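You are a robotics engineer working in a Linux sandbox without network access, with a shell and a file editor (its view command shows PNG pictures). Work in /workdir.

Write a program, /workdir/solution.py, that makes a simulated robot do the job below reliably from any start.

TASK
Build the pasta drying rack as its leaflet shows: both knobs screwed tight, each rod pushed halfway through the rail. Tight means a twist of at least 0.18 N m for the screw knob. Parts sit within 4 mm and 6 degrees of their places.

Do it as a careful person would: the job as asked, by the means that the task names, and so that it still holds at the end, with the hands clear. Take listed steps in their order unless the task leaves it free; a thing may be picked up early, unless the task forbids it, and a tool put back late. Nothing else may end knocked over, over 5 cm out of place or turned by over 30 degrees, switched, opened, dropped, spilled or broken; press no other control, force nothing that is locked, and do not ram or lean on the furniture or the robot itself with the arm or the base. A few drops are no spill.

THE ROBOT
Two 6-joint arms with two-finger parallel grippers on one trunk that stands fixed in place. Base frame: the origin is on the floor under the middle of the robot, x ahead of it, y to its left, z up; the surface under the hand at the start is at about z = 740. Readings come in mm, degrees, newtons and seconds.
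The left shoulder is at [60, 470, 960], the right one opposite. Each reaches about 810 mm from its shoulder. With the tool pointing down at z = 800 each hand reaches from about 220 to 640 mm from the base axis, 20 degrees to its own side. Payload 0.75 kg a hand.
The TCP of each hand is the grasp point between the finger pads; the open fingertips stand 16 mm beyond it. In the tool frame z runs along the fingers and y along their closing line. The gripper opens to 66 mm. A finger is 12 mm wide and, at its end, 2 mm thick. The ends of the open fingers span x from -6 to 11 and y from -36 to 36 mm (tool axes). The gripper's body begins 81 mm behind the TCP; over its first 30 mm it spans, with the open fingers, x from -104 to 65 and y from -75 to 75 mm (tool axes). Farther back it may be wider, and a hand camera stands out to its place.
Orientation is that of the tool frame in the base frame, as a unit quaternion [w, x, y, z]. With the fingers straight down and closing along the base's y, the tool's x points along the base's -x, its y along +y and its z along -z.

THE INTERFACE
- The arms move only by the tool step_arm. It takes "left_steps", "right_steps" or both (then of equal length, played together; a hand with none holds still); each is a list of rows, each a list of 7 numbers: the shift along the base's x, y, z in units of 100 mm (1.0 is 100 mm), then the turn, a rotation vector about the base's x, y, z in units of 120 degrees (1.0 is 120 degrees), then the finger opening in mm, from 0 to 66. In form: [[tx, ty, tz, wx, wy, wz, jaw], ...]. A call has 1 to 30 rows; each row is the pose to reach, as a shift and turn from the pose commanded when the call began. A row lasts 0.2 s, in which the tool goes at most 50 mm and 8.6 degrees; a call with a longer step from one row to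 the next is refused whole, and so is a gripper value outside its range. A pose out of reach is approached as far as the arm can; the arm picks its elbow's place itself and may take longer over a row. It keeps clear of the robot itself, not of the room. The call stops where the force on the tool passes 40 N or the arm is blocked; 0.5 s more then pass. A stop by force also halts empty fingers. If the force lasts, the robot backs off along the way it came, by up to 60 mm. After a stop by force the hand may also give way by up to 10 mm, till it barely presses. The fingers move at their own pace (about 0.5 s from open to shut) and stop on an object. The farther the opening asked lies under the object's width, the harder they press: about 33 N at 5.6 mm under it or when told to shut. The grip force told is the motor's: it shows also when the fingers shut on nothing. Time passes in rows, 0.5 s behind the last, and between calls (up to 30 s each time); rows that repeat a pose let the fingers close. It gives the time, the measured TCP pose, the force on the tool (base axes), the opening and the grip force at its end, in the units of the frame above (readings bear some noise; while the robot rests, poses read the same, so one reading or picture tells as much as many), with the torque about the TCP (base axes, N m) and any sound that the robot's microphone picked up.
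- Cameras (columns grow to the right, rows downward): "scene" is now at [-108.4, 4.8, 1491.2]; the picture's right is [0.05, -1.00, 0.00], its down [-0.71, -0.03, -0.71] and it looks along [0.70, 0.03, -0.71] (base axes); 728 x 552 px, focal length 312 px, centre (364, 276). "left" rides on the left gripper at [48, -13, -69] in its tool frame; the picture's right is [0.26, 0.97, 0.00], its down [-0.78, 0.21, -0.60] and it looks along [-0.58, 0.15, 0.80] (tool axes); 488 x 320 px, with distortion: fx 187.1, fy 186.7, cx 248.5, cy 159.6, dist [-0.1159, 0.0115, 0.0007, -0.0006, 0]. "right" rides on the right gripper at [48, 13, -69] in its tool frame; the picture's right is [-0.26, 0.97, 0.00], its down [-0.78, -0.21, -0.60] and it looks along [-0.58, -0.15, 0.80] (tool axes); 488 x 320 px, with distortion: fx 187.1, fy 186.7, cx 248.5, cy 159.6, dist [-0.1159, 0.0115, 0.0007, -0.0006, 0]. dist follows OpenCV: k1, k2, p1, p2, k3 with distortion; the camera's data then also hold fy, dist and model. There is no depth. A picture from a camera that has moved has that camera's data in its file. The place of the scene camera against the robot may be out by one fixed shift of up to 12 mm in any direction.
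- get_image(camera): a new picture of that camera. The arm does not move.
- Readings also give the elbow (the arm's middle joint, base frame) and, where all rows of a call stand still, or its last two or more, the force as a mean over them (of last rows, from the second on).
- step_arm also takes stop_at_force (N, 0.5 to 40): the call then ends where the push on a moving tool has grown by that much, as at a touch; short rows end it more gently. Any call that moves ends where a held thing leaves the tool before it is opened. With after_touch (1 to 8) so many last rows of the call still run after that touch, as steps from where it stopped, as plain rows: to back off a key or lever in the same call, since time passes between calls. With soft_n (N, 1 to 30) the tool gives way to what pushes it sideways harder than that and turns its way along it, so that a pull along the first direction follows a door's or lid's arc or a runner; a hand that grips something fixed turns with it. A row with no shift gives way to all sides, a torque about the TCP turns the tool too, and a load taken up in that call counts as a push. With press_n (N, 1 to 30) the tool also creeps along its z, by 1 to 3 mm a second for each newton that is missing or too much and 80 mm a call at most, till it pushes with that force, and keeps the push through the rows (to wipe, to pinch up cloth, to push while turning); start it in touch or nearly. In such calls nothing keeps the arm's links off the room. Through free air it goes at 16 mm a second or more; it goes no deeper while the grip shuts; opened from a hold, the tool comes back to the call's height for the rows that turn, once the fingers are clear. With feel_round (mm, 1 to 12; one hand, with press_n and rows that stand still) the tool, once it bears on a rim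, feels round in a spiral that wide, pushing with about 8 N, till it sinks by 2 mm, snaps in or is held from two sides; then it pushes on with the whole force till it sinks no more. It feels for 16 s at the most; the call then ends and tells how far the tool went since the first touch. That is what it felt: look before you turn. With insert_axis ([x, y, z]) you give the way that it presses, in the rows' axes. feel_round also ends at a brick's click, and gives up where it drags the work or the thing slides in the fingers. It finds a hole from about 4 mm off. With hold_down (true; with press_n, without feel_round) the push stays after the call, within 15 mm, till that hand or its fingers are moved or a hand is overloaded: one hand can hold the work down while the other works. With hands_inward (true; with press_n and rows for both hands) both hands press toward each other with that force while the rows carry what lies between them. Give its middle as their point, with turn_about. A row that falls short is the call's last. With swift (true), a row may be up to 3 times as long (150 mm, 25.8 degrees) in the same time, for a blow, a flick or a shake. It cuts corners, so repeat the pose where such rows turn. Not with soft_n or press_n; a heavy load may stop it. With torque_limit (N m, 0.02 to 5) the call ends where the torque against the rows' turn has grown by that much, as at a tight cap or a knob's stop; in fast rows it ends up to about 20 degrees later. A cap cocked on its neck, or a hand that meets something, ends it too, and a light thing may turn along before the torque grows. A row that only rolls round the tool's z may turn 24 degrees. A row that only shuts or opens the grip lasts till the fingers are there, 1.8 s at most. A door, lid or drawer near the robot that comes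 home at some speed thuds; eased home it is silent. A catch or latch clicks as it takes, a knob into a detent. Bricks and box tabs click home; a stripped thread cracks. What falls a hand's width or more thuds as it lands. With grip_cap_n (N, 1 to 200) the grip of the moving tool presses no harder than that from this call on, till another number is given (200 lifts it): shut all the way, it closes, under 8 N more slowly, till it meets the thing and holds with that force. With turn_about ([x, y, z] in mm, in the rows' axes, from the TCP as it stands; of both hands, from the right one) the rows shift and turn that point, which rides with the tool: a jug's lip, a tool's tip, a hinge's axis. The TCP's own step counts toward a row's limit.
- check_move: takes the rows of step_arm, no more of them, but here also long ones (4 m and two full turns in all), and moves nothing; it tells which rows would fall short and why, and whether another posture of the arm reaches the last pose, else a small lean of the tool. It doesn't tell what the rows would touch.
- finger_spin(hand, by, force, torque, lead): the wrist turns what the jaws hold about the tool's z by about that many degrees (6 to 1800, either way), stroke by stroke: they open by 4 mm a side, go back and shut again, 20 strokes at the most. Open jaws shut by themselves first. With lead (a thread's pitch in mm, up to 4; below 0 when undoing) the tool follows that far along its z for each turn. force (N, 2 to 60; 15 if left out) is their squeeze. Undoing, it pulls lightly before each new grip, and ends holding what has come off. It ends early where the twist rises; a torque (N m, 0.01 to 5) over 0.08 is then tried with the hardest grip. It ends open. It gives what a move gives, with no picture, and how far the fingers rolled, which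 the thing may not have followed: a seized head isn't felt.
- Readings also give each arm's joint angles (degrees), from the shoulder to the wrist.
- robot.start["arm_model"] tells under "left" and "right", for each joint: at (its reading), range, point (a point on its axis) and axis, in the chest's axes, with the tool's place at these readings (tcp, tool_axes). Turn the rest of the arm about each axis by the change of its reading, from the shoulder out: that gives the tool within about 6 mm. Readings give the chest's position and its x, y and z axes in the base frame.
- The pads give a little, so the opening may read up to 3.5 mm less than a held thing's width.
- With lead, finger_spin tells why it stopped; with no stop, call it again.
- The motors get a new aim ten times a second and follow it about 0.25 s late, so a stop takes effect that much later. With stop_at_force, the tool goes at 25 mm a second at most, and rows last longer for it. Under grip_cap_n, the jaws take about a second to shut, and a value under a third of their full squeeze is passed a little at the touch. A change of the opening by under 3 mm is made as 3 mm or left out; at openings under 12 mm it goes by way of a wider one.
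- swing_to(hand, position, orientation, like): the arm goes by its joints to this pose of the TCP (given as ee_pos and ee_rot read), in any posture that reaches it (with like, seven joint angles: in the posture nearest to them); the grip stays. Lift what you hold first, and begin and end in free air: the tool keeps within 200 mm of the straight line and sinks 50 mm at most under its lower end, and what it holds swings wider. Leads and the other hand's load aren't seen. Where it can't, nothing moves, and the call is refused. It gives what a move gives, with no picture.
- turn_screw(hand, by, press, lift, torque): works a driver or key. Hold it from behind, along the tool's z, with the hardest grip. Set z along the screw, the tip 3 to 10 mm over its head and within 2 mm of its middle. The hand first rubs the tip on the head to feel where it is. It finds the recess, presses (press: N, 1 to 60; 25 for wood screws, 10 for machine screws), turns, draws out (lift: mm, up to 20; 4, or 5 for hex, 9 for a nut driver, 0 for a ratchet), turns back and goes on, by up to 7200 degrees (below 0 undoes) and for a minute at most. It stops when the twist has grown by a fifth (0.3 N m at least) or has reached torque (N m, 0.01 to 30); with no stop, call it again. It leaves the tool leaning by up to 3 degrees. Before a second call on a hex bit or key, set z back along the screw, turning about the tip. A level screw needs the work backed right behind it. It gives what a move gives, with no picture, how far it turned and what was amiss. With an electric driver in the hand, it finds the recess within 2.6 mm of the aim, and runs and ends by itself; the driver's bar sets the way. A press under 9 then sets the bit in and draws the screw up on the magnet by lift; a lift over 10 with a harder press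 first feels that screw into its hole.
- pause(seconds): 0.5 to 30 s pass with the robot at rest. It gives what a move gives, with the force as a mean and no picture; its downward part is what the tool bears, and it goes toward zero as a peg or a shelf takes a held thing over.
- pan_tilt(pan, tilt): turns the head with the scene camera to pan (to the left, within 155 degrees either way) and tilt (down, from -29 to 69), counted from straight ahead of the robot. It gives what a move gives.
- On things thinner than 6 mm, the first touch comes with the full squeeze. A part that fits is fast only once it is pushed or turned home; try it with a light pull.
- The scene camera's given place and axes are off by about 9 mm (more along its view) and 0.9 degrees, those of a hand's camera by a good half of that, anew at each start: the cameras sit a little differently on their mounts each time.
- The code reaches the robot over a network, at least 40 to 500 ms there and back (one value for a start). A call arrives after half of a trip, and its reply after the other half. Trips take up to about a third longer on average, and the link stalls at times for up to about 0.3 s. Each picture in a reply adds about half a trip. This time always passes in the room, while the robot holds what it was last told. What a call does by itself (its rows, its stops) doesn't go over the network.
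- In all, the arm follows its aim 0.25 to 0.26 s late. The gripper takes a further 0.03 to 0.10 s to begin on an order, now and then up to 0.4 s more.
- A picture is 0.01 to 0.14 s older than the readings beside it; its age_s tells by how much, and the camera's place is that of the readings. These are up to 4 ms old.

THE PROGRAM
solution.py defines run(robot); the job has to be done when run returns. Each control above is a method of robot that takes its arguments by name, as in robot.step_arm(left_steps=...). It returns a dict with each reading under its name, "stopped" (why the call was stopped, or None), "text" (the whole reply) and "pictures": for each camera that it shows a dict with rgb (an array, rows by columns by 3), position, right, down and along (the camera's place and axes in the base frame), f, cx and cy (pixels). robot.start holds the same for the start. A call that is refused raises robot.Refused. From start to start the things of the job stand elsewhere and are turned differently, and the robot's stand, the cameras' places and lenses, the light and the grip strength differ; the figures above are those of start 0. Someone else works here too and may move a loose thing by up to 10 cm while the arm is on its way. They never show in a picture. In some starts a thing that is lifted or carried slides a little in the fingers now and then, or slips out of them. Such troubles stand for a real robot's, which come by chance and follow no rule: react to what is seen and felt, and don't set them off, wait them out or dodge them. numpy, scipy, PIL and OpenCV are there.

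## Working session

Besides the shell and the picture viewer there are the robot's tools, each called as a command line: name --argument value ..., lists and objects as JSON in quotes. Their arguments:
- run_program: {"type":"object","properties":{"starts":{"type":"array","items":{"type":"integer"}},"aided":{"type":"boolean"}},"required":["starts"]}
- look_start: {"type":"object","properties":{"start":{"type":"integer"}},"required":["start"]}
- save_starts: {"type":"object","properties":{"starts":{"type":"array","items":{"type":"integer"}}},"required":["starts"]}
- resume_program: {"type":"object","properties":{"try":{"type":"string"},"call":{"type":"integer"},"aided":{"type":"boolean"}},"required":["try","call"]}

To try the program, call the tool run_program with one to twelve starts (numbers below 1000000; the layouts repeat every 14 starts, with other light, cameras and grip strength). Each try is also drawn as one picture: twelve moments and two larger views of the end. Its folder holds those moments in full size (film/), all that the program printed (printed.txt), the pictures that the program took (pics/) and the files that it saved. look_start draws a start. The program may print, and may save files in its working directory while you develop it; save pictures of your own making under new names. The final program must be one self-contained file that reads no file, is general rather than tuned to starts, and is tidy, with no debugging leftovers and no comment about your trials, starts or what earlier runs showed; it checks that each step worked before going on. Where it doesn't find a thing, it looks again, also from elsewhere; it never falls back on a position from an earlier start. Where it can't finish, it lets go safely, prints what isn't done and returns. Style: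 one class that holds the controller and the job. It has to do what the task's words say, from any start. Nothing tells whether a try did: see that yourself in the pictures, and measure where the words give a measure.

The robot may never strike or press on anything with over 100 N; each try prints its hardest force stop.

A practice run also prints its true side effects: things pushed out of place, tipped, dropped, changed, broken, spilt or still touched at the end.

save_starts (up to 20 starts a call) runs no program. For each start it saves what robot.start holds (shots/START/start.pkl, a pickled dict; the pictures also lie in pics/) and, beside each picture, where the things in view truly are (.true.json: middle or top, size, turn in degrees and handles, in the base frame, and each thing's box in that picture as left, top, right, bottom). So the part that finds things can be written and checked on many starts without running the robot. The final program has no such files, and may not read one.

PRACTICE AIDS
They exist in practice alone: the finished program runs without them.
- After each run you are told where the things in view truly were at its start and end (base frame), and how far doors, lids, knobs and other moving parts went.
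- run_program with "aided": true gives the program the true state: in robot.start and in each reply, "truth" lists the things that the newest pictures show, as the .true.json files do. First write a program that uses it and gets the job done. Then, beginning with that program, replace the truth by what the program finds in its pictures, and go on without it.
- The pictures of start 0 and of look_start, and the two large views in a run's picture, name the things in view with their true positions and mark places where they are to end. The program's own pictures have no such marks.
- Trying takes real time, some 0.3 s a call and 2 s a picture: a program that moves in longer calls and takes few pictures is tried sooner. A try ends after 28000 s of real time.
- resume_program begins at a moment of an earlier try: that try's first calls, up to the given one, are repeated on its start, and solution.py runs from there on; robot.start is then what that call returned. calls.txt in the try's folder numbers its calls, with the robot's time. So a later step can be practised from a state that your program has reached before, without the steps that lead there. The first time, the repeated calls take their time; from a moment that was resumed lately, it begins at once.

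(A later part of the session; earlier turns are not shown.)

```bash
cd /workdir; cat dev/lg.sh; ls runs/030_start154 | head -30; wc -l runs/030_start154/printed.txt; python3 dev/ins.py rail 30 | tail -100
```

```text
#!/bin/bash
# lg.sh run start from_call [to_call]
f=/workdir/runs/$(printf %03d $1)_start$2/log.txt
awk -v a=${3:-0} -v b=${4:-99999} '{ if (match($0,/#[0-9]+/)) n=substr($0,RSTART+1,RLENGTH-1)+0; if (n>=a && n<=b) print }' $f | grep -v '^\(rod\|post\|rail\|knob\|base\) [0-9] \[' | grep -v '^    \|^  File' | sed 's/  */ /g; s/\[ /[/g; s/ \]/]/g; s/-0\. /0 /g; s/\. / /g; s/\.\]/]/g'
calls.txt
ck_101.pkl
ck_1016.pkl
ck_1050.pkl
ck_1182.pkl
ck_1199.pkl
ck_1232.pkl
ck_132.pkl
ck_1348.pkl
ck_1365.pkl
ck_1398.pkl
ck_146.pkl
ck_1501.pkl
ck_154.pkl
ck_180.pkl
ck_316.pkl
ck_331.pkl
ck_351.pkl
ck_39.pkl
ck_472.pkl
ck_488.pkl
ck_5.pkl
ck_522.pkl
ck_54.pkl
ck_652.pkl
ck_667.pkl
ck_69.pkl
ck_703.pkl
ck_831.pkl
ck_848.pkl
19 runs/030_start154/printed.txt
post [(1, 18), (2, 4), (3, 1), (5, 1)]
rail [(1, 11), (7, 1), (9, 7)]
knob [(1, 20), (2, 2)]
rod [(1, 62), (2, 15)]
rail 148 255 IN  [ 1.5  0.2 38.8  0.2  0.2 -0.1] [ 0.6  0.1 25.6  0.2 -0.  -0.2] [0.54, 0.37] [ 8.5 13.3  0. ]
rail 149 203 IN  [ 0.6  0.5 38.6 -0.  -0.2  0.1] [ 0.6  0.2 29.8  0.3 -2.6 -0.2] [0.69, 0.39] [ 7.9 11.8  1.7]
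rail 150 233 IN  [-0.2 -0.5 39.6 -0.   0.1  0.1] [-0.  -0.7 31.8 -0.2 -0.3  0.1] [0.59, 0.28] [ 7.2 11.6  0.3]
rail 151 163 IN  [ 1.4  0.5 38.9  0.2 -0.2 -0. ] [ 1.3  0.5 30.   1.1  2.4  0.1] [0.78, 0.41] [1.4 1.7 3.3]
rail 152 202 IN  [ 1.  -0.7 38.3 -0.2 -0.1 -0.2] [ 0.7 -0.4 26.6 -0.9 -0.3  0.2] [0.5, 0.27] [1.9 1.2 3.1]
rail 153 197 IN  [ 0.8 -1.3 40.  -0.1 -0.1 -0.2] [-0.6  0.4 28.2 -0.2 -0.   0.1] [0.51, 0.37] [-0.5 -0.5  1.5]
rail 154 206 out [ 0.1 -0.7 39.2  0.8 -0.1 -0. ] [-2.9  0.9 36.4 -0.2  0.1 -0. ] [1.46, 1.15] [ 3.9  5.7 15.1]
rail 154 219 out [ 1.  -0.3 37.   0.1 -0.2  0.3] [ 0.5  0.1 36.1 -0.4  0.6  0.2] [0.5, 0.31] [5.9 8.8 1.1]
rail 154 235 out [ 0.5 -1.2 38.9 -1.   0.8 -0.1] [-0.6  0.8 35.5 -0.5  0.  -0.2] [1.51, 1.19] [ 5.5  8.2 16.8]
rail 154 250 out [ 1.5  0.2 37.1  1.3 -0.2 -0.5] [ 0.1  0.6 35.8  0.3  0.6 -0.3] [0.6, 0.34] [ 4.1  7.2 13.5]
rail 154 265 out [ 3.2 -0.5 39.2  0.4 -0.1  0. ] [ 2.3 -1.3 36.1  0.2  0.4  0.7] [1.83, 0.63] [ 0.6  0.7 11. ]
rail 154 277 out [-0.1 -0.5 39.5 -0.1 -0.  -0.1] [ 0.2 -0.1 35.7 -0.1  0.7 -0.1] [0.5, 0.39] [ 8.2 12.   4.2]
rail 154 290 out [ 0.4  0.5 40.1  0.9 -0.2 -0.1] [-0.1  0.3 35.7 -0.   0.2 -0.1] [1.26, 0.87] [ 4.2  5.5 14.2]
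rail 154 300 out [ 0.1 -0.1 40.1  0.1 -0.1  0.2] [-0.2 -0.1 35.8  0.6  0.6  0. ] [0.55, 0.41] [ 8.  12.2  3.6]
rail 154 315 out [ 1.2 -1.2 38.3  0.3  0.3 -0.2] [ 0.3 -0.6 35.9 -0.1  0.  -0.2] [1.41, 0.77] [ 3.3  7.2 13.8]
rail 154 379 out [-0.7  0.  40.6  1.6  0.3 -0.2] [ 0.6  0.3 34.9 -1.2  0.   0. ] [0.72, 0.84] [ 7.5 11.4  3.3]
rail 154 392 out [-0.8  0.5 40.9 -0.2  0.   1. ] [ 0.3  1.3 36.1  0.2  0.1  0.8] [1.58, 0.58] [ 4.   7.4 12.5]
rail 154 404 out [ 0.4 -0.  39.8  0.8  0.  -0. ] [ 0.6 -0.8 35.8 -0.6 -0.3  0.2] [1.14, 0.73] [6.3 8.4 0.8]
rail 154 414 out [-0.3 -0.8 40.   0.1  0.3 -0.3] [ 0.7 -1.1 35.4 -0.1 -0.5 -0.3] [0.49, 0.32] [ 6.6 10.4  2.8]
rail 154 425 out [-0.8  0.1 39.5 -0.1  0.1  0. ] [ 1.7  0.3 35.5 -1.   0.1 -0.2] [1.5, 0.89] [ 4.7  6.8 13.5]
rail 154 435 out [-0.5  0.5 39.6 -0.4  0.2  0. ] [ 3.5  0.1 35.6 -0.2  0.1 -0.5] [1.44, 0.87] [ 3.2  6.1 12.5]
rail 154 447 out [-1.3 -0.5 40.5  0.  -0.1 -0.1] [ 1.1 -0.3 36.  -0.3 -0.4  0.2] [1.3, 0.78] [ 6.1  5.8 11.6]
rail 154 457 out [-0.5  1.  40.7  0.2 -0.1  0.1] [ 1.3  0.7 35.3  0.2 -0.8  0.1] [0.78, 0.43] [ 3.4  6.9 11.9]
rail 154 471 out [-1.6 -0.1 40.1  0.2  0.2 -0. ] [-1.8 -0.3 36.  -0.2  0.5 -0.5] [1.67, 1.4] [ 3.3  3.3 10.4]
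rail 154 550 out [ 1.3  1.  36.5  0.4  0.3 -0.9] [ 0.8  0.8 36.5  1.1  0.4 -0.7] [1.69, 0.71] [-5.8 -9.8  5.2]
rail 154 566 out [-1.7 -0.3 39.6 -0.6  0.4 -0.2] [-2.8 -0.3 36.2  1.2  0.1 -0.3] [1.67, 0.44] [ 8.  13.1  3.7]
rail 154 577 out [ 0.  -0.4 39.6  0.3  0.  -0.4] [-0.2 -0.8 35.8 -1.6  0.5 -0. ] [0.44, 0.36] [ 7.5 12.9  4.1]
rail 154 587 out [ 0.1  0.  42.7  0.5 -0.1 -0.2] [ 0.1 -0.  35.5  0.3  0.7  0.2] [0.43, 0.38] [ 7.7 13.2  4.2]
rail 154 600 out [ 0.7 -0.  39.1 -0.9 -0.3  0.6] [ 0.3 -0.3 36.5  1.1 -0.   0.5] [1.15, 0.64] [ 8.5 11.6  4.2]
rail 154 610 out [-0.2 -0.2 37.5  0.2 -0.1 -0. ] [-1.1  0.2 36.3  0.2  0.   0.1] [0.88, 0.57] [ 4.7  9.4 14.6]
rail 154 624 out [ 2.2 -0.6 37.  -0.7 -0.3  0.1] [ 0.9  0.1 35.9  0.6  0.5  0.8] [1.45, 0.73] [ 5.7  7.6 14.9]
rail 154 634 out [-0.1  0.4 42.9  0.1  0.3 -0. ] [-0.4  0.8 35.9  0.5  0.4  0. ] [1.27, 0.68] [ 1.4  2.2 10.2]
rail 154 651 out [-0.4 -1.1 41.3  0.  -0.8 -0.6] [ 0.7 -0.3 34.4  0.7 -0.1  0.2] [1.79, 1.42] [ 7.6 12.3  3.1]
rail 154 728 out [ 0.9 -1.6 38.6 -1.4 -0.3  0.1] [ 1.6 -2.3 36.1  0.5 -0.3  0.1] [0.91, 0.78] [-1.1 -1.6  8.4]
rail 154 738 out [-1.   1.5 40.1 -0.1 -0.1  0. ] [-0.5  1.2 36.7  0.5 -0.3  0.1] [1.0, 0.8] [ 5.1  8.  16.4]
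rail 154 749 out [-2.2 -1.4 40.1  2.4  0.5  1.1] [-0.7 -1.4 36.4  0.5  0.2  0.5] [2.5, 0.42] [ 8.8 12.   4.7]
rail 154 763 out [-0.3  0.7 42.5 -0.6 -0.6  0.1] [ 0.1 -1.  36.3 -0.4 -0.6  0. ] [0.59, 0.6] [-1.1 -0.3  9.1]
rail 154 778 out [-2.8  1.9 40.8 -0.6 -0.1  0.4] [ 1.1 -0.1 37.2  0.3 -0.  -0.5] [1.6, 1.03] [0.2 0.5 8.2]
rail 154 790 out [-0.8 -0.5 40.7 -0.2 -0.3  0.1] [ 0.1 -0.2 36.4  0.4 -0.2 -0. ] [1.37, 1.58] [ 5.3  7.5 14.3]
rail 154 801 out [-1.6  0.8 41.8  1.4  0.1  0.3] [ 0.2 -0.7 36.4  0.5 -0.1 -0.2] [2.49, 0.76] [ 8.2 10.9  4.3]
rail 154 813 out [-0.5  1.2 41.9 -0.4 -0.1 -0.2] [ 1.1  0.8 36.6 -0.2 -0.3 -0. ] [1.32, 0.62] [ 5.4  6.8 14.4]
rail 154 830 out [ 1.   0.8 37.9 -0.1  0.   0.1] [-1.7  0.3 36.7 -1.3 -0.4  0.6] [0.77, 0.5] [ 1.7  3.9 -0.4]
rail 154 905 out [ 1.4  0.4 38.8  1.5  0.  -0.1] [ 1.  -0.3 36.  -0.9 -0.2 -0.1] [0.99, 0.87] [ 7.8 12.4  5. ]
rail 154 915 out [ 0.1 -1.2 40.2 -0.2  0.1 -0.1] [ 0.2 -0.6 35.2 -0.4 -0.6 -0.2] [0.79, 0.52] [ 7.8 11.   3.7]
rail 154 928 out [-0.   1.5 38.7  0.5  0.3  0.1] [ 0.   0.  35.5 -0.2 -0.8 -0. ] [0.51, 0.44] [ 6.  10.4  2.2]
rail 154 938 out [-0.7  0.5 37.4 -0.2  0.3  0.1] [ 0.4  0.5 34.9 -0.2 -1.  -0.2] [0.83, 0.49] [ 5.8  7.6 14. ]
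rail 154 950 out [-0.5 -0.  41.7 -0.3 -0.4 -0.2] [ 1.4  0.4 36.1 -0.6 -0.2  0. ] [1.06, 0.75] [ 4.8  5.5 11.2]
rail 154 960 out [-1.1  1.2 42.1  0.2 -0.2  0.2] [ 0.6  0.5 35.9 -0.4  0.  -0.2] [1.06, 0.74] [ 1.1  3.2 10.7]
rail 154 974 out [-1.8 -0.5 37.9  0.7  0.  -0.1] [-1.2 -0.9 36.  -0.3 -0.2  0.1] [1.48, 0.58] [ 4.5  8.6 12.8]
rail 154 986 out [-1.   1.7 40.   0.4 -0.   0. ] [-0.3  1.4 35.8  0.1 -1.  -0. ] [0.88, 0.39] [ 2.3  5.1 11.1]
rail 154 998 out [-0.6  0.6 38.4 -0.   0.2  0. ] [ 0.6  0.4 36.1 -0.1 -0.6  0.1] [0.42, 0.34] [ 7.2 10.5  3.6]
rail 154 1078 out [-0.4  0.  39.7  0.7  0.1 -0.3] [ 0.1 -0.1 35.5 -0.4 -0.7 -0.1] [0.73, 0.37] [0.3 2.2 8.5]
rail 154 1088 out [ 0.7  0.6 38.7 -0.1  0.3  0. ] [ 2.6 -0.3 35.6 -0.  -0.2 -0. ] [0.67, 0.67] [ 3.1  5.6 10.9]
rail 154 1099 out [-0.7  0.6 41.7  0.2 -0.1 -0.1] [ 0.9 -0.9 36.7 -0.9  0.1 -0.3] [1.42, 0.41] [ 3.7  5.8 10.7]
rail 154 1109 out [-1.5  0.4 40.5  0.2 -0.1  0.4] [ 0.4  0.8 36.7 -0.2  0.1  0. ] [0.65, 0.36] [ 3.3  4.5 11.8]
rail 154 1124 out [-3.3 -0.  38.6 -1.3 -0.1  0.2] [-1.7 -0.9 35.4 -1.4 -1.2 -0.1] [1.48, 0.6] [-5.7 -7.2  1.7]
rail 154 1139 out [-1.6 -0.  38.5  0.  -0.1 -0.5] [10.2  2.3 36.7  1.  -0.3 -0.9] [1.3, 0.52] [1.  2.1 6.6]
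rail 154 1154 out [-2.   0.7 40.9  0.5  0.  -0.2] [-0.7 -0.3 36.1 -0.4 -0.6  0.4] [1.26, 0.66] [1.3 1.4 8.3]
rail 154 1168 out [-2.4 -0.1 40.   0.8  0.3  0.2] [-2.5  0.3 36.  -0.8 -0.3  0.4] [1.51, 0.72] [0.4 0.3 8. ]
rail 154 1181 out [-0.3 -0.5 41.1  0.2  0.2 -0.2] [ 0.7 -0.7 36.   0.3 -0.2 -0.2] [1.03, 0.47] [ 2.7  2.5 10. ]
rail 154 1258 out [-2.2 -1.  39.8 -0.6 -0.1  0.2] [-1.1 -0.1 36.4 -1.5 -0.2  0. ] [0.67, 0.75] [ 7.4 11.9  3.5]
rail 154 1268 out [-0.8  0.1 37.7 -0.5 -0.2 -0. ] [-0.8  0.2 36.   0.9  0.4  0.2] [0.53, 0.45] [ 7.9 11.9  3. ]
rail 154 1281 out [ 0.2  0.3 40.8 -0.   0.1  0.3] [-0.9  0.3 36.2  1.2 -0.2  0.3] [1.02, 0.93] [ 4.7  5.4 14.4]
rail 154 1291 out [ 0.7 -0.7 40.6  0.6  0.1  0.2] [-0.9 -0.2 36.2  0.6 -0.1  0.1] [1.03, 0.92] [1.1 3.2 9.7]
rail 154 1302 out [ 0.8 -0.4 38.8  0.1 -0.  -0.2] [-0.8 -0.4 36.   0.2 -0.  -0.6] [2.19, 0.72] [ 0.6  1.2 10.8]
rail 154 1314 out [ 0.9  0.5 38.6 -0.1  0.  -0.1] [-0.4  0.8 35.8  0.2  0.1  0.1] [1.35, 0.68] [ 5.3  6.8 12.9]
rail 154 1326 out [ 1.1  1.4 39.8 -0.3  0.   0. ] [ 0.2  0.2 35.4  0.3  0.6  0.1] [0.51, 0.46] [ 8.  11.1  2.9]
rail 154 1336 out [ 0.8 -0.2 40.1 -0.4 -0.1 -0.2] [-1.3 -0.3 35.6  0.   0.4 -0.6] [1.31, 1.2] [ 5.4  7.3 13.1]
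rail 154 1347 out [ 1.7  0.3 38.7  0.6 -0.5  0.1] [-0.5 -0.6 35.9  0.1  0.2  0.2] [1.61, 2.32] [ 2.8  5.  12. ]
rail 154 1423 out [ 1.3 -0.  39.7  1.6 -0.   0.2] [ 1.4  0.3 35.9 -0.6 -0.1  0. ] [2.2, 1.04] [7.  9.9 2.2]
rail 154 1436 out [-2.3  0.7 40.4 -0.2 -0.  -0.6] [-0.5 -0.1 36.4 -0.4 -0.2 -0.7] [1.2, 0.57] [0.7 0.1 6.8]
rail 154 1450 out [ 0.4  1.  39.7 -0.7  0.1 -0.1] [ 1.5  0.3 35.7  0.3  0.1 -0.5] [2.51, 0.43] [-0.3 -2.   6. ]
rail 154 1462 out [-0.4 -0.4 41.1 -0.5  0.   0.1] [ 0.8 -0.7 35.6 -0.7 -0.7  0. ] [0.67, 0.32] [2.3 3.3 9. ]
rail 154 1475 out [-1.6  1.1 38.5  0.6  0.2 -0.2] [ 0.3 -0.3 35.5 -0.  -0.6 -0. ] [0.42, 0.37] [0.3 0.3 6.2]
rail 154 1485 out [-1.3  0.3 37.8 -0.3  0.2  0.2] [-0.2 -0.1 36.1 -0.5 -0.4  0.3] [1.35, 1.1] [ 2.6  4.7 11. ]
rail 154 1496 out [-0.7  0.  40.1 -0.1  0.2  0. ] [ 1.6  0.1 36.3 -0.3 -0.1 -0.3] [1.64, 2.09] [2.5 4.  9.5]
rail 155 184 IN  [ 0.4  0.1 38.9 -0.5 -0.3 -0.2] [ 1.1  0.3 27.3 -0.  -0.3 -0.2] [0.54, 0.33] [10.4 15.6  0.8]
rail 156 212 IN  [ 1.   0.5 40.8  0.1 -0.  -0.1] [ 0.5 -0.3 28.2 -0.1 -0.  -0.3] [0.61, 0.39] [1.  2.3 2.7]
rail 157 187 IN  [ 1.  -0.1 38.2 -0.3 -0.5 -0. ] [ 1.1 -1.2 26.2  0.  -0.6  0.1] [0.54, 0.28] [0.7 2.8 2. ]
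rail 158 229 IN  [ 0.2 -1.  39.9 -0.2  0.   0.1] [-1.5 -1.5 30.  -0.1  2.5  0.1] [0.64, 0.34] [1.1 1.5 4.3]
rail 159 187 IN  [ 1.1  0.1 38.2  0.1 -0.1 -0. ] [ 1.3 -0.2 23.3 -0.4 -0.3 -0.1] [0.98, 0.98] [-2.9 -4.9 -1.1]
post b in [ 0.4 -0.3] [1.  1.1] out [ 0.5 -0.1] [0.5 2. ] c in [ 0.1 -0.1] [0.3 0.6] out [ 0.4 -0.7] [1.3 1.6]
    [('0-0.7', 1, 3), ('0.7-1.1', 7, 8), ('1.1-1.5', 2, 4), ('1.5-2', 9, 11), ('2-2.5', 3, 4), ('2.5-9', 2, 4)]
rail b in [ 0.8 -0.2] [0.5 0.6] out [-0.3  0.1] [1.2 1. ] c in [ 0.6 -0.3] [0.6 0.6] out [ 0.3 -0. ] [1.7 1.1]
    [('0-0.7', 1, 9), ('0.7-1.1', 1, 17), ('1.1-1.5', 3, 16), ('1.5-2', 3, 21), ('2-2.5', 0, 9), ('2.5-9', 0, 9)]
knob b in [0.1 0.1] [0.9 0.9] out [1.1 2. ] [0.8 1.1] c in [-0.2  0.4] [1.2 1.3] out [ 1.4 -1.4] [0.9 0.6]
    [('0-0.7', 8, 8), ('0.7-1.1', 3, 4), ('1.1-1.5', 3, 3), ('1.5-2', 6, 6), ('2-2.5', 2, 2), ('2.5-9', 0, 1)]
rod b in [-0.2  0. ] [1.  0.9] out [-0.2 -1.2] [1.  2.8] c in [-0.3 -0.1] [0.6 0.5] out [-0.8 -0.9] [1.  1.9]
    [('0-0.7', 20, 23), ('0.7-1.1', 22, 26), ('1.1-1.5', 14, 16), ('1.5-2', 14, 15), ('2-2.5', 3, 4), ('2.5-9', 4, 7)]
```

```bash
cd /workdir; cat runs/030_start154/printed.txt; dev/lg.sh 30 154 0 222 | cut -c1-260 | tail -130; ls runs/030_start154/pics | head -5; ls runs/030_start154/film
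```

```text
Setback: the right arm was stopped on its way
Setback: the rail 1 does not go in
Setback: the rail 1 does not go in
Setback: the rail 1 does not go in
Setback: the rail 1 does not go in
Setback: the rail 1 does not go in
Setback: the rail 1 does not go in
Setback: the rail 1 does not go in
and, np.array(rows + [last])):
           ~~~~~~~~~^^^^^^^^^^^^^^^^^^^^^^^^^^^^^^^
  File "solution.py", line 910, in send
    self.read(self.robot.step_arm(**{hand + "_steps": rows.tolist()}, **options))
              ~~~~~~~~~~~~~~~~~~~^^^^^^^^^^^^^^^^^^^^^^^^^^^^^^^^^^^^^^^^^^^^^^^
  File "solution.py", line 1931, in g
    if _time.time()-s.t0>_REAL or _time.process_time()>500 or s.n-_CALL0>1500: raise KeyboardInterrupt('dev time guard')
                                                                               ^^^^^^^^^^^^^^^^^^^^^^^^^^^^^^^^^^^^^^^^^
KeyboardInterrupt: dev time guard

real 3998 cpu 495
 #100 look right dcam [0 -0.2 0.1 0 0 0] base1:47/47 post1:56/59
 #101 look left dcam [0.1 -0.1 0.1 0 0 0] base1:124/142 rail1:29/31 post2:89/90 post1:71/79
 final [0.1 -0.4 0 -0.2 0 0.3] [0.6 0.1]
== CHECKPOINT set_post call 101 t=185.7
 #102 drive right t=189.4 (3.7) at [563.3 -64.2 923.2] err [1.6 -1 -0.1] dq [-0.2 0.1 -0.1 0 -0.1 -0.4] F [8.9, 9.5, -3.6] w 66.0 
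 #103 look right dcam [0.2 -0.1 -0.2 0 0 0] rail1:57/61 post2:81/82
 #104 drive right t=191.3 (1.9) at [595.4 -50.4 892] err [-0.7 -0.3 -0.3] dq [0 -0.1 0.3 0 -0.2 0.2] F [-8.6, -9.1, 0.3] w 50.2 
 #105 look right dcam [-0.1 0.1 0 0 0 0] rail1:42/50 post2:73/75
 #106 drive right t=193.1 (1.8) at [607.3 -45.3 882.1] err [-0.3 0.4 0] dq [0 0 -0.1 0.3 0.1 -0.1] F [-8.6, -9.1, 1.6] w 50.2 
 #107 drive right t=194.6 (1.5) at [619 -40.9 872.4] err [-0.1 0.4 0.6] dq [0 0 -0.1 0.3 0 -0.3] F [-10.5, -10.6, 1.3] w 50.2 
 #109 drive right t=197.3 (1.5) at [618.7 -41.9 884.2] err [-0.6 -0.8 -3.4] dq [0 0.2 -0.1 0.3 0.4 -0.5] F [-0.3, 0.8, -5.9] w 25.1 
 #110 drive right t=199.0 (1.7) at [617.6 -42.7 917.3] err [-1.1 -0.9 -1.9] dq [0 -0.4 1.2 -0.6 -0.9 0.8] F [0.8, 0.3, -6.6] w 25.1 
 #111 look right dcam [-0.1 0 0.1 0 0 0] rail1:28/30 post2:56/57(1.9mm,0.6d)
 #112 drive right t=202.3 (3.3) at [325.4 -106.4 940.8] err [1.2 -0.9 -0.7] dq [-0.2 0.2 -0.2 0.2 0.2 -0.5] F [3.5, 8.3, -3.3] w 25.1 
 #113 look right dcam [0 0.1 0 0 0 -0] rail1:42/43 post2:47/52
 #114 drive left t=206.1 (3.8) at [404.1 -4.6 846.9] err [-2.4 0 -1.2] dq [0.2 -0.2 0.4 -0.3 -0.2 -0.2] F [-8.1, 7.4, 1.7] w 65.7 
 #115 drive right t=207.4 (1.3) at [323.8 -106.7 926.5] err [-0.2 -1.3 -1.1] dq [0 0 0.2 0.1 0.1 0.1] F [0.5, 1.9, 2.4] w 25.1 
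 #116 look right dcam [0 0 0 0 0 0] rail1:42/44 post2:47/53
 #117 look left dcam [-0.3 0.3 -0.2 0.1 0 -0] base1:73/75 rail1:143/161 post2:94/99(1.7mm,0.3d)
 offset [2.4 1.1 35.8 0.1 -0.2 -0.2] sd [0.55, 0.34]
 #118 drive right t=209.7 (2.3) at [324.2 -105.9 916.5] err [-0.8 -0.1 -0.2] dq [0.1 0 0 0.3 0 -0.3] F [-0.7, 1.7, 2.1] w 25.1 
 #119 look right dcam [0 0 0 0 0 0] rail1:44/46 post2:48/52
 #120 look left dcam [-0.1 0 -0.1 0 0 -0] base1:71/72 rail1:151/165 post2:93/99
 offset [2.3 0.3 25.8 0.1 -0.2 0.1] sd [0.47, 0.31]
 #121 drive right t=212.3 (2.6) at [325.4 -106.3 905] err [0.5 -0.4 0.3] dq [-0.1 0 0 0.1 0.1 0.2] F [0.1, 1.9, 2.7] w 25.1 
 #122 look right dcam [0 0 0 0 0 -0] rail1:45/46 post2:46/52
 #123 look left dcam [-0.1 0 0 0 0 -0] base1:73/75 rail1:144/163 post2:68/75
 offset [0.4 -0.3 14.7 -0.2 0 -0.3] sd [0.45, 0.29]
 #124 drive right t=215.0 (2.7) at [326 -106.4 890.3] err [1.1 -0.6 4.6] dq [-0.1 -0.5 0 -0.1 0.4 -0.2] F [-2.2, -0.1, 8.5] w 25.1 
 #125 look right dcam [0 0 0 0 0 0] rail1:45/47 post2:46/52
 #126 look left dcam [-0.1 0 0.1 0 0 0] base1:73/75 rail1:149/165 post2:54/66
 offset [-0.5 -0.1 -0.1 -0.1 0.3 -0] sd [0.45, 0.27]
 #127 drive right t=217.1 (2.1) at [326.2 -106.4 890.3] err [1.2 -0.3 0.8] dq [-0.1 0 0 -0.3 0 0.1] F [-0.6, 3.0, 5.8] w 25.1 
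 #129 drive right t=219.7 (1.5) at [311.2 -104.4 902.8] err [0.4 0.4 0.9] dq [-0.1 0 -0.3 0.2 0.2 -0.2] F [0.9, -0.3, -4.9] w 50.2 
 #130 drive right t=221.4 (1.7) at [284.3 -98 926.8] err [-0.2 1.4 1.8] dq [0.1 0 -0.4 0 0.3 -0.2] F [0.7, 0.3, -5.2] w 50.2 
 #131 look right dcam [0 -0.1 0 0 0 0] rail1:61/62 post2:68/71
 #132 look left dcam [0 0 0 0 0 -0] base1:72/74 rail1:156/170 post2:66/75
 final [-0.2 -0.2 0 0.1 0 -0.3] [0.5 0.1]
== CHECKPOINT set_rail call 132 t=221.4
 #133 drive right t=229.2 (7.8) at [517.5 -210.2 842.2] err [-1.2 0.1 0.5] dq [0.1 -0.1 0.1 -0.1 0.2 -0.1] F [0.7, 1.1, 3.6] w 66.0 
 #134 look right dcam [0.2 0 -0.1 0 0 0] rail1:86/86
 #135 drive right t=231.1 (1.9) at [526 -210.2 795.2] err [-0.9 -0.2 0.8] dq [0 -0.1 0 0.1 0.4 -0.2] F [-8.3, -3.9, 2.4] w 45.9 
 #136 look right dcam [0 0 0 0 0 0] rail1:85/85
 #137 drive right t=232.8 (1.7) at [530.6 -210.2 779.4] err [0.9 -0.2 0.8] dq [0 -0.1 0 -0.1 -0.1 0.2] F [-7.2, -3.7, 2.4] w 45.9 
 #138 drive right t=234.4 (1.6) at [533.7 -210.7 762.3] err [1.2 -0.8 -0.6] dq [-0.1 0.1 -0.1 -0.2 -0.1 0.3] F [-9.3, -4.4, 2.5] w 45.9 
 #140 drive right t=237.5 (1.5) at [535.4 -211.2 775.6] err [1.3 -0.7 -1] dq [0 0.5 -0.7 -0.3 0.6 0.3] F [3.4, 1.7, -5.7] w 25.4 
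 #141 drive right t=239.2 (1.7) at [534.4 -212.4 809.6] err [-1 -1.1 -1] dq [0 -0.1 0.4 -0.1 -0.1 -0.1] F [-0.3, -0.5, -5.8] w 25.4 
 #142 look right dcam [-0.1 0 0 0 0 -0] rail1:61/62
 #143 drive left t=243.7 (4.5) at [357.9 420.7 1175.6] err [1.6 0 1.9] dq [0 0.5 -0.8 0 0.5 0.1] F [5.4, -1.3, 4.4] w 65.7 
 #144 step_arm TEXT ['stopped in row 4 (right hand): the held thing left the tool; the commanded pose is now the measured one']
 #146 drive right t=247.7 (4.0) at [523 -208.8 952.8] err [168.1 -214.6 -41.8] dq [-25.3 -4.6 15.9 -9.4 -7.9 41.2] F [-5.6, -3.5, -0.3] w 0.0 STOPPED
SETBACK the right arm was stopped on its way 
== CHECKPOINT recover call 146 t=247.7
 #152 drive right t=253.9 (1.6) at [521 -205.2 973.5] err [0.6 1.1 1.6] dq [0.1 0.2 -0.7 -0.1 0.5 0.1] F [1.7, -0.5, -4.7] w 13.9 
 #153 drive right t=255.6 (1.7) at [515.4 -204.5 1008.3] err [-0.5 -0.1 0.2] dq [0 -0.1 0.1 0 0 0.1] F [1.5, 0.1, -4.6] w 13.9 
 #154 drive right t=259.0 (3.4) at [360.3 -417.2 1182.7] err [-0.1 -2.1 2.8] dq [-0.4 0.1 -0.6 0.1 0.5 -0.3] F [6.4, 1.2, 5.4] w 66.0 
== CHECKPOINT scan call 154 t=259.0
 #155 look scene dcam [-0.1 0.2 0.1 0 0 0] base1:168/170
 #156 look left dcam [0 0 0 0 0 -0] 
 #157 drive left t=262.1 (3.1) at [409.9 228.7 1125.5] err [0 1.1 -0.5] dq [-0.2 -0.3 0.5 0.2 -0.3 -0.5] F [-8.6, 3.8, -6.9] w 65.7 
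 #158 look left dcam [0.1 -0.4 -0.2 0 -0.1 0] base1:139/141 rod1:95/96 rod2:93/96 rod3:93/96 rod4:92/95 rod5:86/87 rod6:83/83 rod7:76/77 post1:73/80 post2:80/80 knob2:50/60
 #159 drive left t=267.7 (5.6) at [389.2 175.7 1137.4] err [-2.1 1.1 0.4] dq [0 -0.3 0.3 -0.1 0.2 -0.3] F [7.9, -4.3, 4.5] w 65.7 
 #160 look left dcam [0.4 0 0.1 0 0.1 0.1] base1:136/137 rod1:38/38 rod2:40/41 rod3:36/36 rod4:46/46 rod5:48/49 rod6:50/52 rod7:56/56 post1:35/35 post2:57/57 knob2:53/57
 #161 drive left t=273.0 (5.3) at [236.8 83.9 1105.1] err [1.3 -2.1 0.1] dq [-0.1 0.6 -0.9 0 0.3 0] F [-2.5, 9.4, -5.8] w 65.7 
 #162 look left dcam [0.3 -0.1 0.2 0 -0.1 -0] base1:154/155 rod1:94/96 rod2:62/63 rod3:98/99 rod4:69/70 rod5:74/75 rod6:73/78 rod7:78/87 post1:77/80 post2:77/80 knob2:52/61
 #163 drive left t=276.7 (3.7) at [354.2 420.2 1173.5] err [-1.7 0 -0.3] dq [-0.1 -0.2 0.2 0.2 0.2 0.2] F [5.8, -2.2, 5.7] w 65.7 
 #164 look right dcam [0 0 0 0 0 0] 
 #165 drive right t=279.2 (2.5) at [379.1 -285.7 1142.4] err [0.3 -1.8 -2.3] dq [-0.3 -0.1 0.6 0 -0.3 0.1] F [-7.0, -2.7, -5.8] w 66.0 
 #166 look right dcam [0.1 0.2 0.2 -0.1 0.1 -0] base1:178/178 post1:51/51 post2:80/80 knob1:28/54 knob2:49/58
 #167 drive right t=284.3 (5.1) at [330.5 -311.7 1106.8] err [-1.1 -0.6 0.7] dq [0.1 -0.5 0.4 -0.1 -0.2 0.3] F [3.2, 4.3, 0.9] w 66.0 
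 #168 look right dcam [0.5 -0.2 0.4 0 -0.1 0] base1:174/174 rod1:19/47 rod2:18/47 rod3:42/49 rod4:17/28 rod5:16/18 rod6:15/18 rod7:41/46 post1:45/49 post2:87/88 knob1:27/60 knob2:52/62
 #170 drive right t=292.8 (8.5) at [158.3 48.2 1036.9] err [-0.9 0.8 -3.1] dq [0.1 0.2 0.3 -0.1 -0.3 0.3] F [1.5, -12.2, -4.1] w 66.0 
 #171 look right dcam [-0.2 0.1 0.2 0 0.1 0] base1:127/128 post1:79/80 post2:66/80 knob1:21/52w13! knob2:53/64
 #172 drive right t=297.3 (4.5) at [360.4 -414.1 1178.9] err [1.1 1.8 -0.7] dq [0.4 0.2 0 -0.2 -0.2 0.3] F [7.0, 1.4, 6.1] w 66.0 
 #173 look scene dcam [0 1.3 0.2 0.1 0 0] base1:163/167 rod1:99/100 rod2:99/99 rod3:100/100 rod4:94/99 rod5:98/100 rod6:98/99 rod7:99/100 post1:79/80 post2:80/81 knob1:21/64! knob2:51/61
 search rail 1/1 in 6.5s [545.4 -270 752 179.9]
 search knob 1/1 in 5.9s [578.7 -299.2 740 82.6]
 #174 drive right t=312.6 (15.3) at [295.6 -11.8 962.2] err [0.8 0.9 -0.1] dq [-0.1 0.2 -0.3 0.2 0 -0.1] F [-1.5, -5.5, 0.8] w 66.0 
 #175 look right dcam [0 -0.1 0 0 0 -0] base1:62/62 rail1:52/55(1.4mm,0.2d) post1:26/26 post2:55/57 knob1:28/31(1.4mm,0.0d) knob2:53/64
 #176 drive right t=317.9 (5.3) at [320.6 -67.3 955.1] err [-0.3 0.3 1.9] dq [0.1 -0.2 -0.1 -0.2 0.1 -0] F [6.2, 7.6, -0.9] w 66.0 
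 #177 look right dcam [0 0.8 0.3 0 0 0.1] base1:115/116 rail1:85/90(1.6mm,0.0d) post1:11/12 post2:71/79 knob1:31/34 knob2:51/63
 #178 drive right t=320.5 (2.6) at [345.2 37.6 901.2] err [-0.9 0 -0.2] dq [0.1 -0.1 0.2 -0.2 0 0.2] F [-6.7, -12.2, -0.2] w 66.0 
 #179 look right dcam [-0.3 0.4 0.6 0 0 0.1] base1:104/105 rail1:84/97 post1:13/14 post2:80/80 knob1:26/28 knob2:53/62
 #180 drive right t=325.2 (4.7) at [358.8 -417.1 1180.1] err [0.3 -0.4 1] dq [0 0.1 -0.3 -0.1 0.2 -0.2] F [6.7, 2.3, 5.6] w 66.0 
== CHECKPOINT set_rail call 180 t=325.2
 #181 drive right t=328.9 (3.7) at [514.5 -269.9 842.1] err [0.5 0.6 0.5] dq [0 0 -0.1 0.1 0 0.1] F [-7.6, -4.1, 1.7] w 66.0 
 #182 look right dcam [-0.3 -0.5 -0.1 0.2 -0.1 0] rail1:73/75
 #183 drive right t=330.9 (2.0) at [522.2 -271 796.1] err [-0.5 -0.6 1.7] dq [-0.1 -0.3 0.1 0.4 0.2 -0.1] F [-8.8, -3.1, 2.9] w 45.9 
 #184 look right dcam [-0.1 -0.1 -0.1 0.1 0 -0] rail1:69/72
 #185 drive right t=332.8 (1.9) at [525.5 -271.8 778.2] err [0 -1.4 -0.4] dq [0 -0.1 0.3 -0.4 -0.2 0.4] F [-6.3, -3.3, 2.8] w 45.9 
 #186 drive right t=333.9 (1.1) at [525.4 -270.4 778.1] err [-0.1 0 -0.5] dq [0 0 0.1 0.1 -0.1 -0.2] F [-6.3, -3.6, 1.6] w 45.9 
 #187 drive right t=335.4 (1.5) at [527.3 -269.6 763.2] err [-1 0.8 0.3] dq [0.1 -0.1 0.1 0.3 0.1 -0.3] F [-7.2, -3.1, 3.6] w 45.9 
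 #189 drive right t=338.7 (1.5) at [530.3 -269.2 778.5] err [1.3 0.5 0.2] dq [0 0.3 -0.6 0.1 0.5 0.1] F [0.9, 0.5, -5.7] w 23.1 
 #190 drive right t=340.4 (1.7) at [529.4 -269.3 813.2] err [-0.9 -0.1 -0.3] dq [0 0 0.1 0.1 0 -0.2] F [0.8, -1.2, -6.6] w 23.1 
 #191 look right dcam [0 0 0 0 0 -0] rail1:42/43(0.9mm,0.7d)
 #192 drive right t=344.7 (4.3) at [354.1 4 1001.7] err [0.7 0.3 4.2] dq [-0.1 -0.3 -0.2 0.1 -0.1 0.1] F [10.5, 16.0, 3.1] w 23.1 
 #193 look right dcam [0 0.1 0 -0.1 0 0] base1:40/40 rail1:36/39
 #194 drive left t=350.1 (5.4) at [283.3 156.7 1022.5] err [-0.2 -1 0.6] dq [0 0 -0.3 0.5 -0.2 -0.6] F [-0.8, -1.2, 2.9] w 65.7 
 #195 drive right t=351.5 (1.4) at [353.2 3 980.1] err [-0.2 -0.6 -4] dq [0 0 0.7 -0.1 -0.4 -0.2] F [1.6, 1.9, 2.0] w 23.1 
 #196 look right dcam [0.1 0 0 0 0 0] base1:26/26 rail1:38/38
 #197 look left dcam [-0.1 0.1 0.4 0 0 0.1] post1:29/30 post2:34/34 rail1:88/102M(2.7mm,1.3d)
 #199 drive left t=363.2 (11.7) at [309.6 204.3 1007.5] err [-1.6 0.3 -2.7] dq [0 0.2 0.5 0.5 0.2 -0.2] F [0.1, 0.5, 2.4] w 65.7 
 #200 look left dcam [-0.3 0.4 0 -0.1 0.1 0.1] base1:70/102 post1:77/80 post2:78/80 rail1:62/86
 offset [2.7 -0.5 45.2 0.5 -1.7 0.1] sd [0.7, 0.51]
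 #201 drive right t=365.7 (2.5) at [352.7 5.4 970.6] err [-0.7 0.1 -0.7] dq [0.2 0.1 -0.1 -0.3 0.2 0.2] F [8.0, 13.8, 1.3] w 23.1 
 #202 look right dcam [-0.3 0.3 -0.1 0.2 0 0] base1:25/25 rail1:34/36(0.7mm,1.1d)
 #203 look left dcam [0 -0.1 -0.1 0 0 0] base1:71/102 post1:77/80 post2:73/73 rail1:66/89
 offset [0.1 -0.7 39.2 0.8 -0.1 -0] sd [0.58, 0.48]
 #204 drive right t=369.0 (3.3) at [355 6.7 967.3] err [0.7 1.8 7.8] dq [0 -0.4 -0.6 0.2 0.1 0.1] F [3.9, 5.7, 15.1] w 23.1 
 #205 look right dcam [0.1 0.1 -0.1 0 0 0] base1:26/26 rail1:34/36
 #206 look left dcam [0 0.2 -0.1 0 0 0] base1:69/97(1.3mm,0.0d) post1:75/80M(1.2mm,0.1d) post2:70/71(1.3mm,0.0d) rail1:64/80M(2.4mm,0.9d)
 offset [-2.9 0.9 36.4 -0.2 0.1 -0] sd [1.46, 1.15]
 #207 drive right t=371.8 (2.8) at [355.3 6.5 987.6] err [-0.3 0 -3.2] dq [0 0.5 -0.3 0.1 0.4 -0.2] F [-8.3, -12.3, -5.6] w 23.1 
 #208 drive right t=373.0 (1.2) at [354.5 1.9 982.3] err [0.9 -0.8 0.2] dq [0 0.2 -0.5 -0.2 0.5 0.1] F [9.9, 13.6, 1.4] w 23.1 
 #209 look right dcam [0 0.1 0 0.1 0 -0] base1:26/26 rail1:34/37
 #210 look left dcam [-0.2 -0.2 -0.3 0 0 -0.1] base1:69/101 post1:77/80 post2:77/80 rail1:69/92(1.1mm,0.2d)
 #212 drive left t=386.7 (13.7) at [253.6 80.2 1001.5] err [-1 -2.1 0.2] dq [0.2 0.2 -0.2 -0.2 0 0.1] F [0.0, 6.1, 0.5] w 65.7 
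 #213 look left dcam [0.2 -0.2 0.2 0 0.1 0.2] base1:43/43 post1:41/43 post2:18/21 rail1:96/102(1.0mm,0.2d)
 offset [3.4 0.8 52.2 1.1 0.2 -0.2] sd [0.61, 0.43]
 #214 drive right t=388.8 (2.1) at [353.6 3.8 968.8] err [-0.3 0.5 -2.9] dq [0.1 0.2 0.2 -0.1 -0.3 -0.2] F [0.0, 1.4, 2.6] w 23.1 
 #215 look right dcam [0 0 0 0.1 0 -0] base1:26/26 rail1:36/37
 #216 look left dcam [-0.1 -0.2 -0.1 0 0 0] base1:43/43 post1:41/43 post2:18/21 rail1:83/95
 offset [1 -0.3 37 0.1 -0.2 0.3] sd [0.54, 0.36]
 #217 drive right t=391.4 (2.6) at [353.6 4.2 967.6] err [-0.2 0.8 7.8] dq [0 -0.4 -0.7 0.1 0.5 -0] F [5.9, 8.8, 1.1] w 23.1 
 #218 look right dcam [0.1 0.2 -0.2 0.1 0 0] base1:25/25 rail1:33/34
 #219 look left dcam [0.2 -0.1 0 0 0 0.1] base1:43/43 post1:42/43 post2:17/20 rail1:82/94
 offset [0.5 0.1 36.1 -0.4 0.6 0.2] sd [0.5, 0.31]
 #220 drive right t=394.1 (2.7) at [353.6 3.4 987.6] err [-0.8 -0.5 -3] dq [0.1 0 0.6 0 -0.3 0] F [-7.3, -11.4, -3.4] w 23.1 
 #221 drive left t=399.5 (5.4) at [296.7 114.6 955.5] err [-0.6 -1.6 1] dq [0.2 0.1 -0.3 0 0.2 0.5] F [-0.5, -7.1, -3.6] w 65.7 
 #222 drive right t=400.6 (1.1) at [353.4 3.7 980.4] err [-0.3 0.1 -2.5] dq [0 0.3 0 0.1 0.1 -0.3] F [0.1, -1.1, 0.4] w 23.1 
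000_left.json
000_left.png
000_right.json
000_right.png
000_scene.json
00_0s.png
01_90s.png
02_213s.png
03_409s.png
04_653s.png
05_870s.png
06_1267s.png
07_1628s.png
08_1933s.png
09_2146s.png
10_2432s.png
11_2680s.png
```

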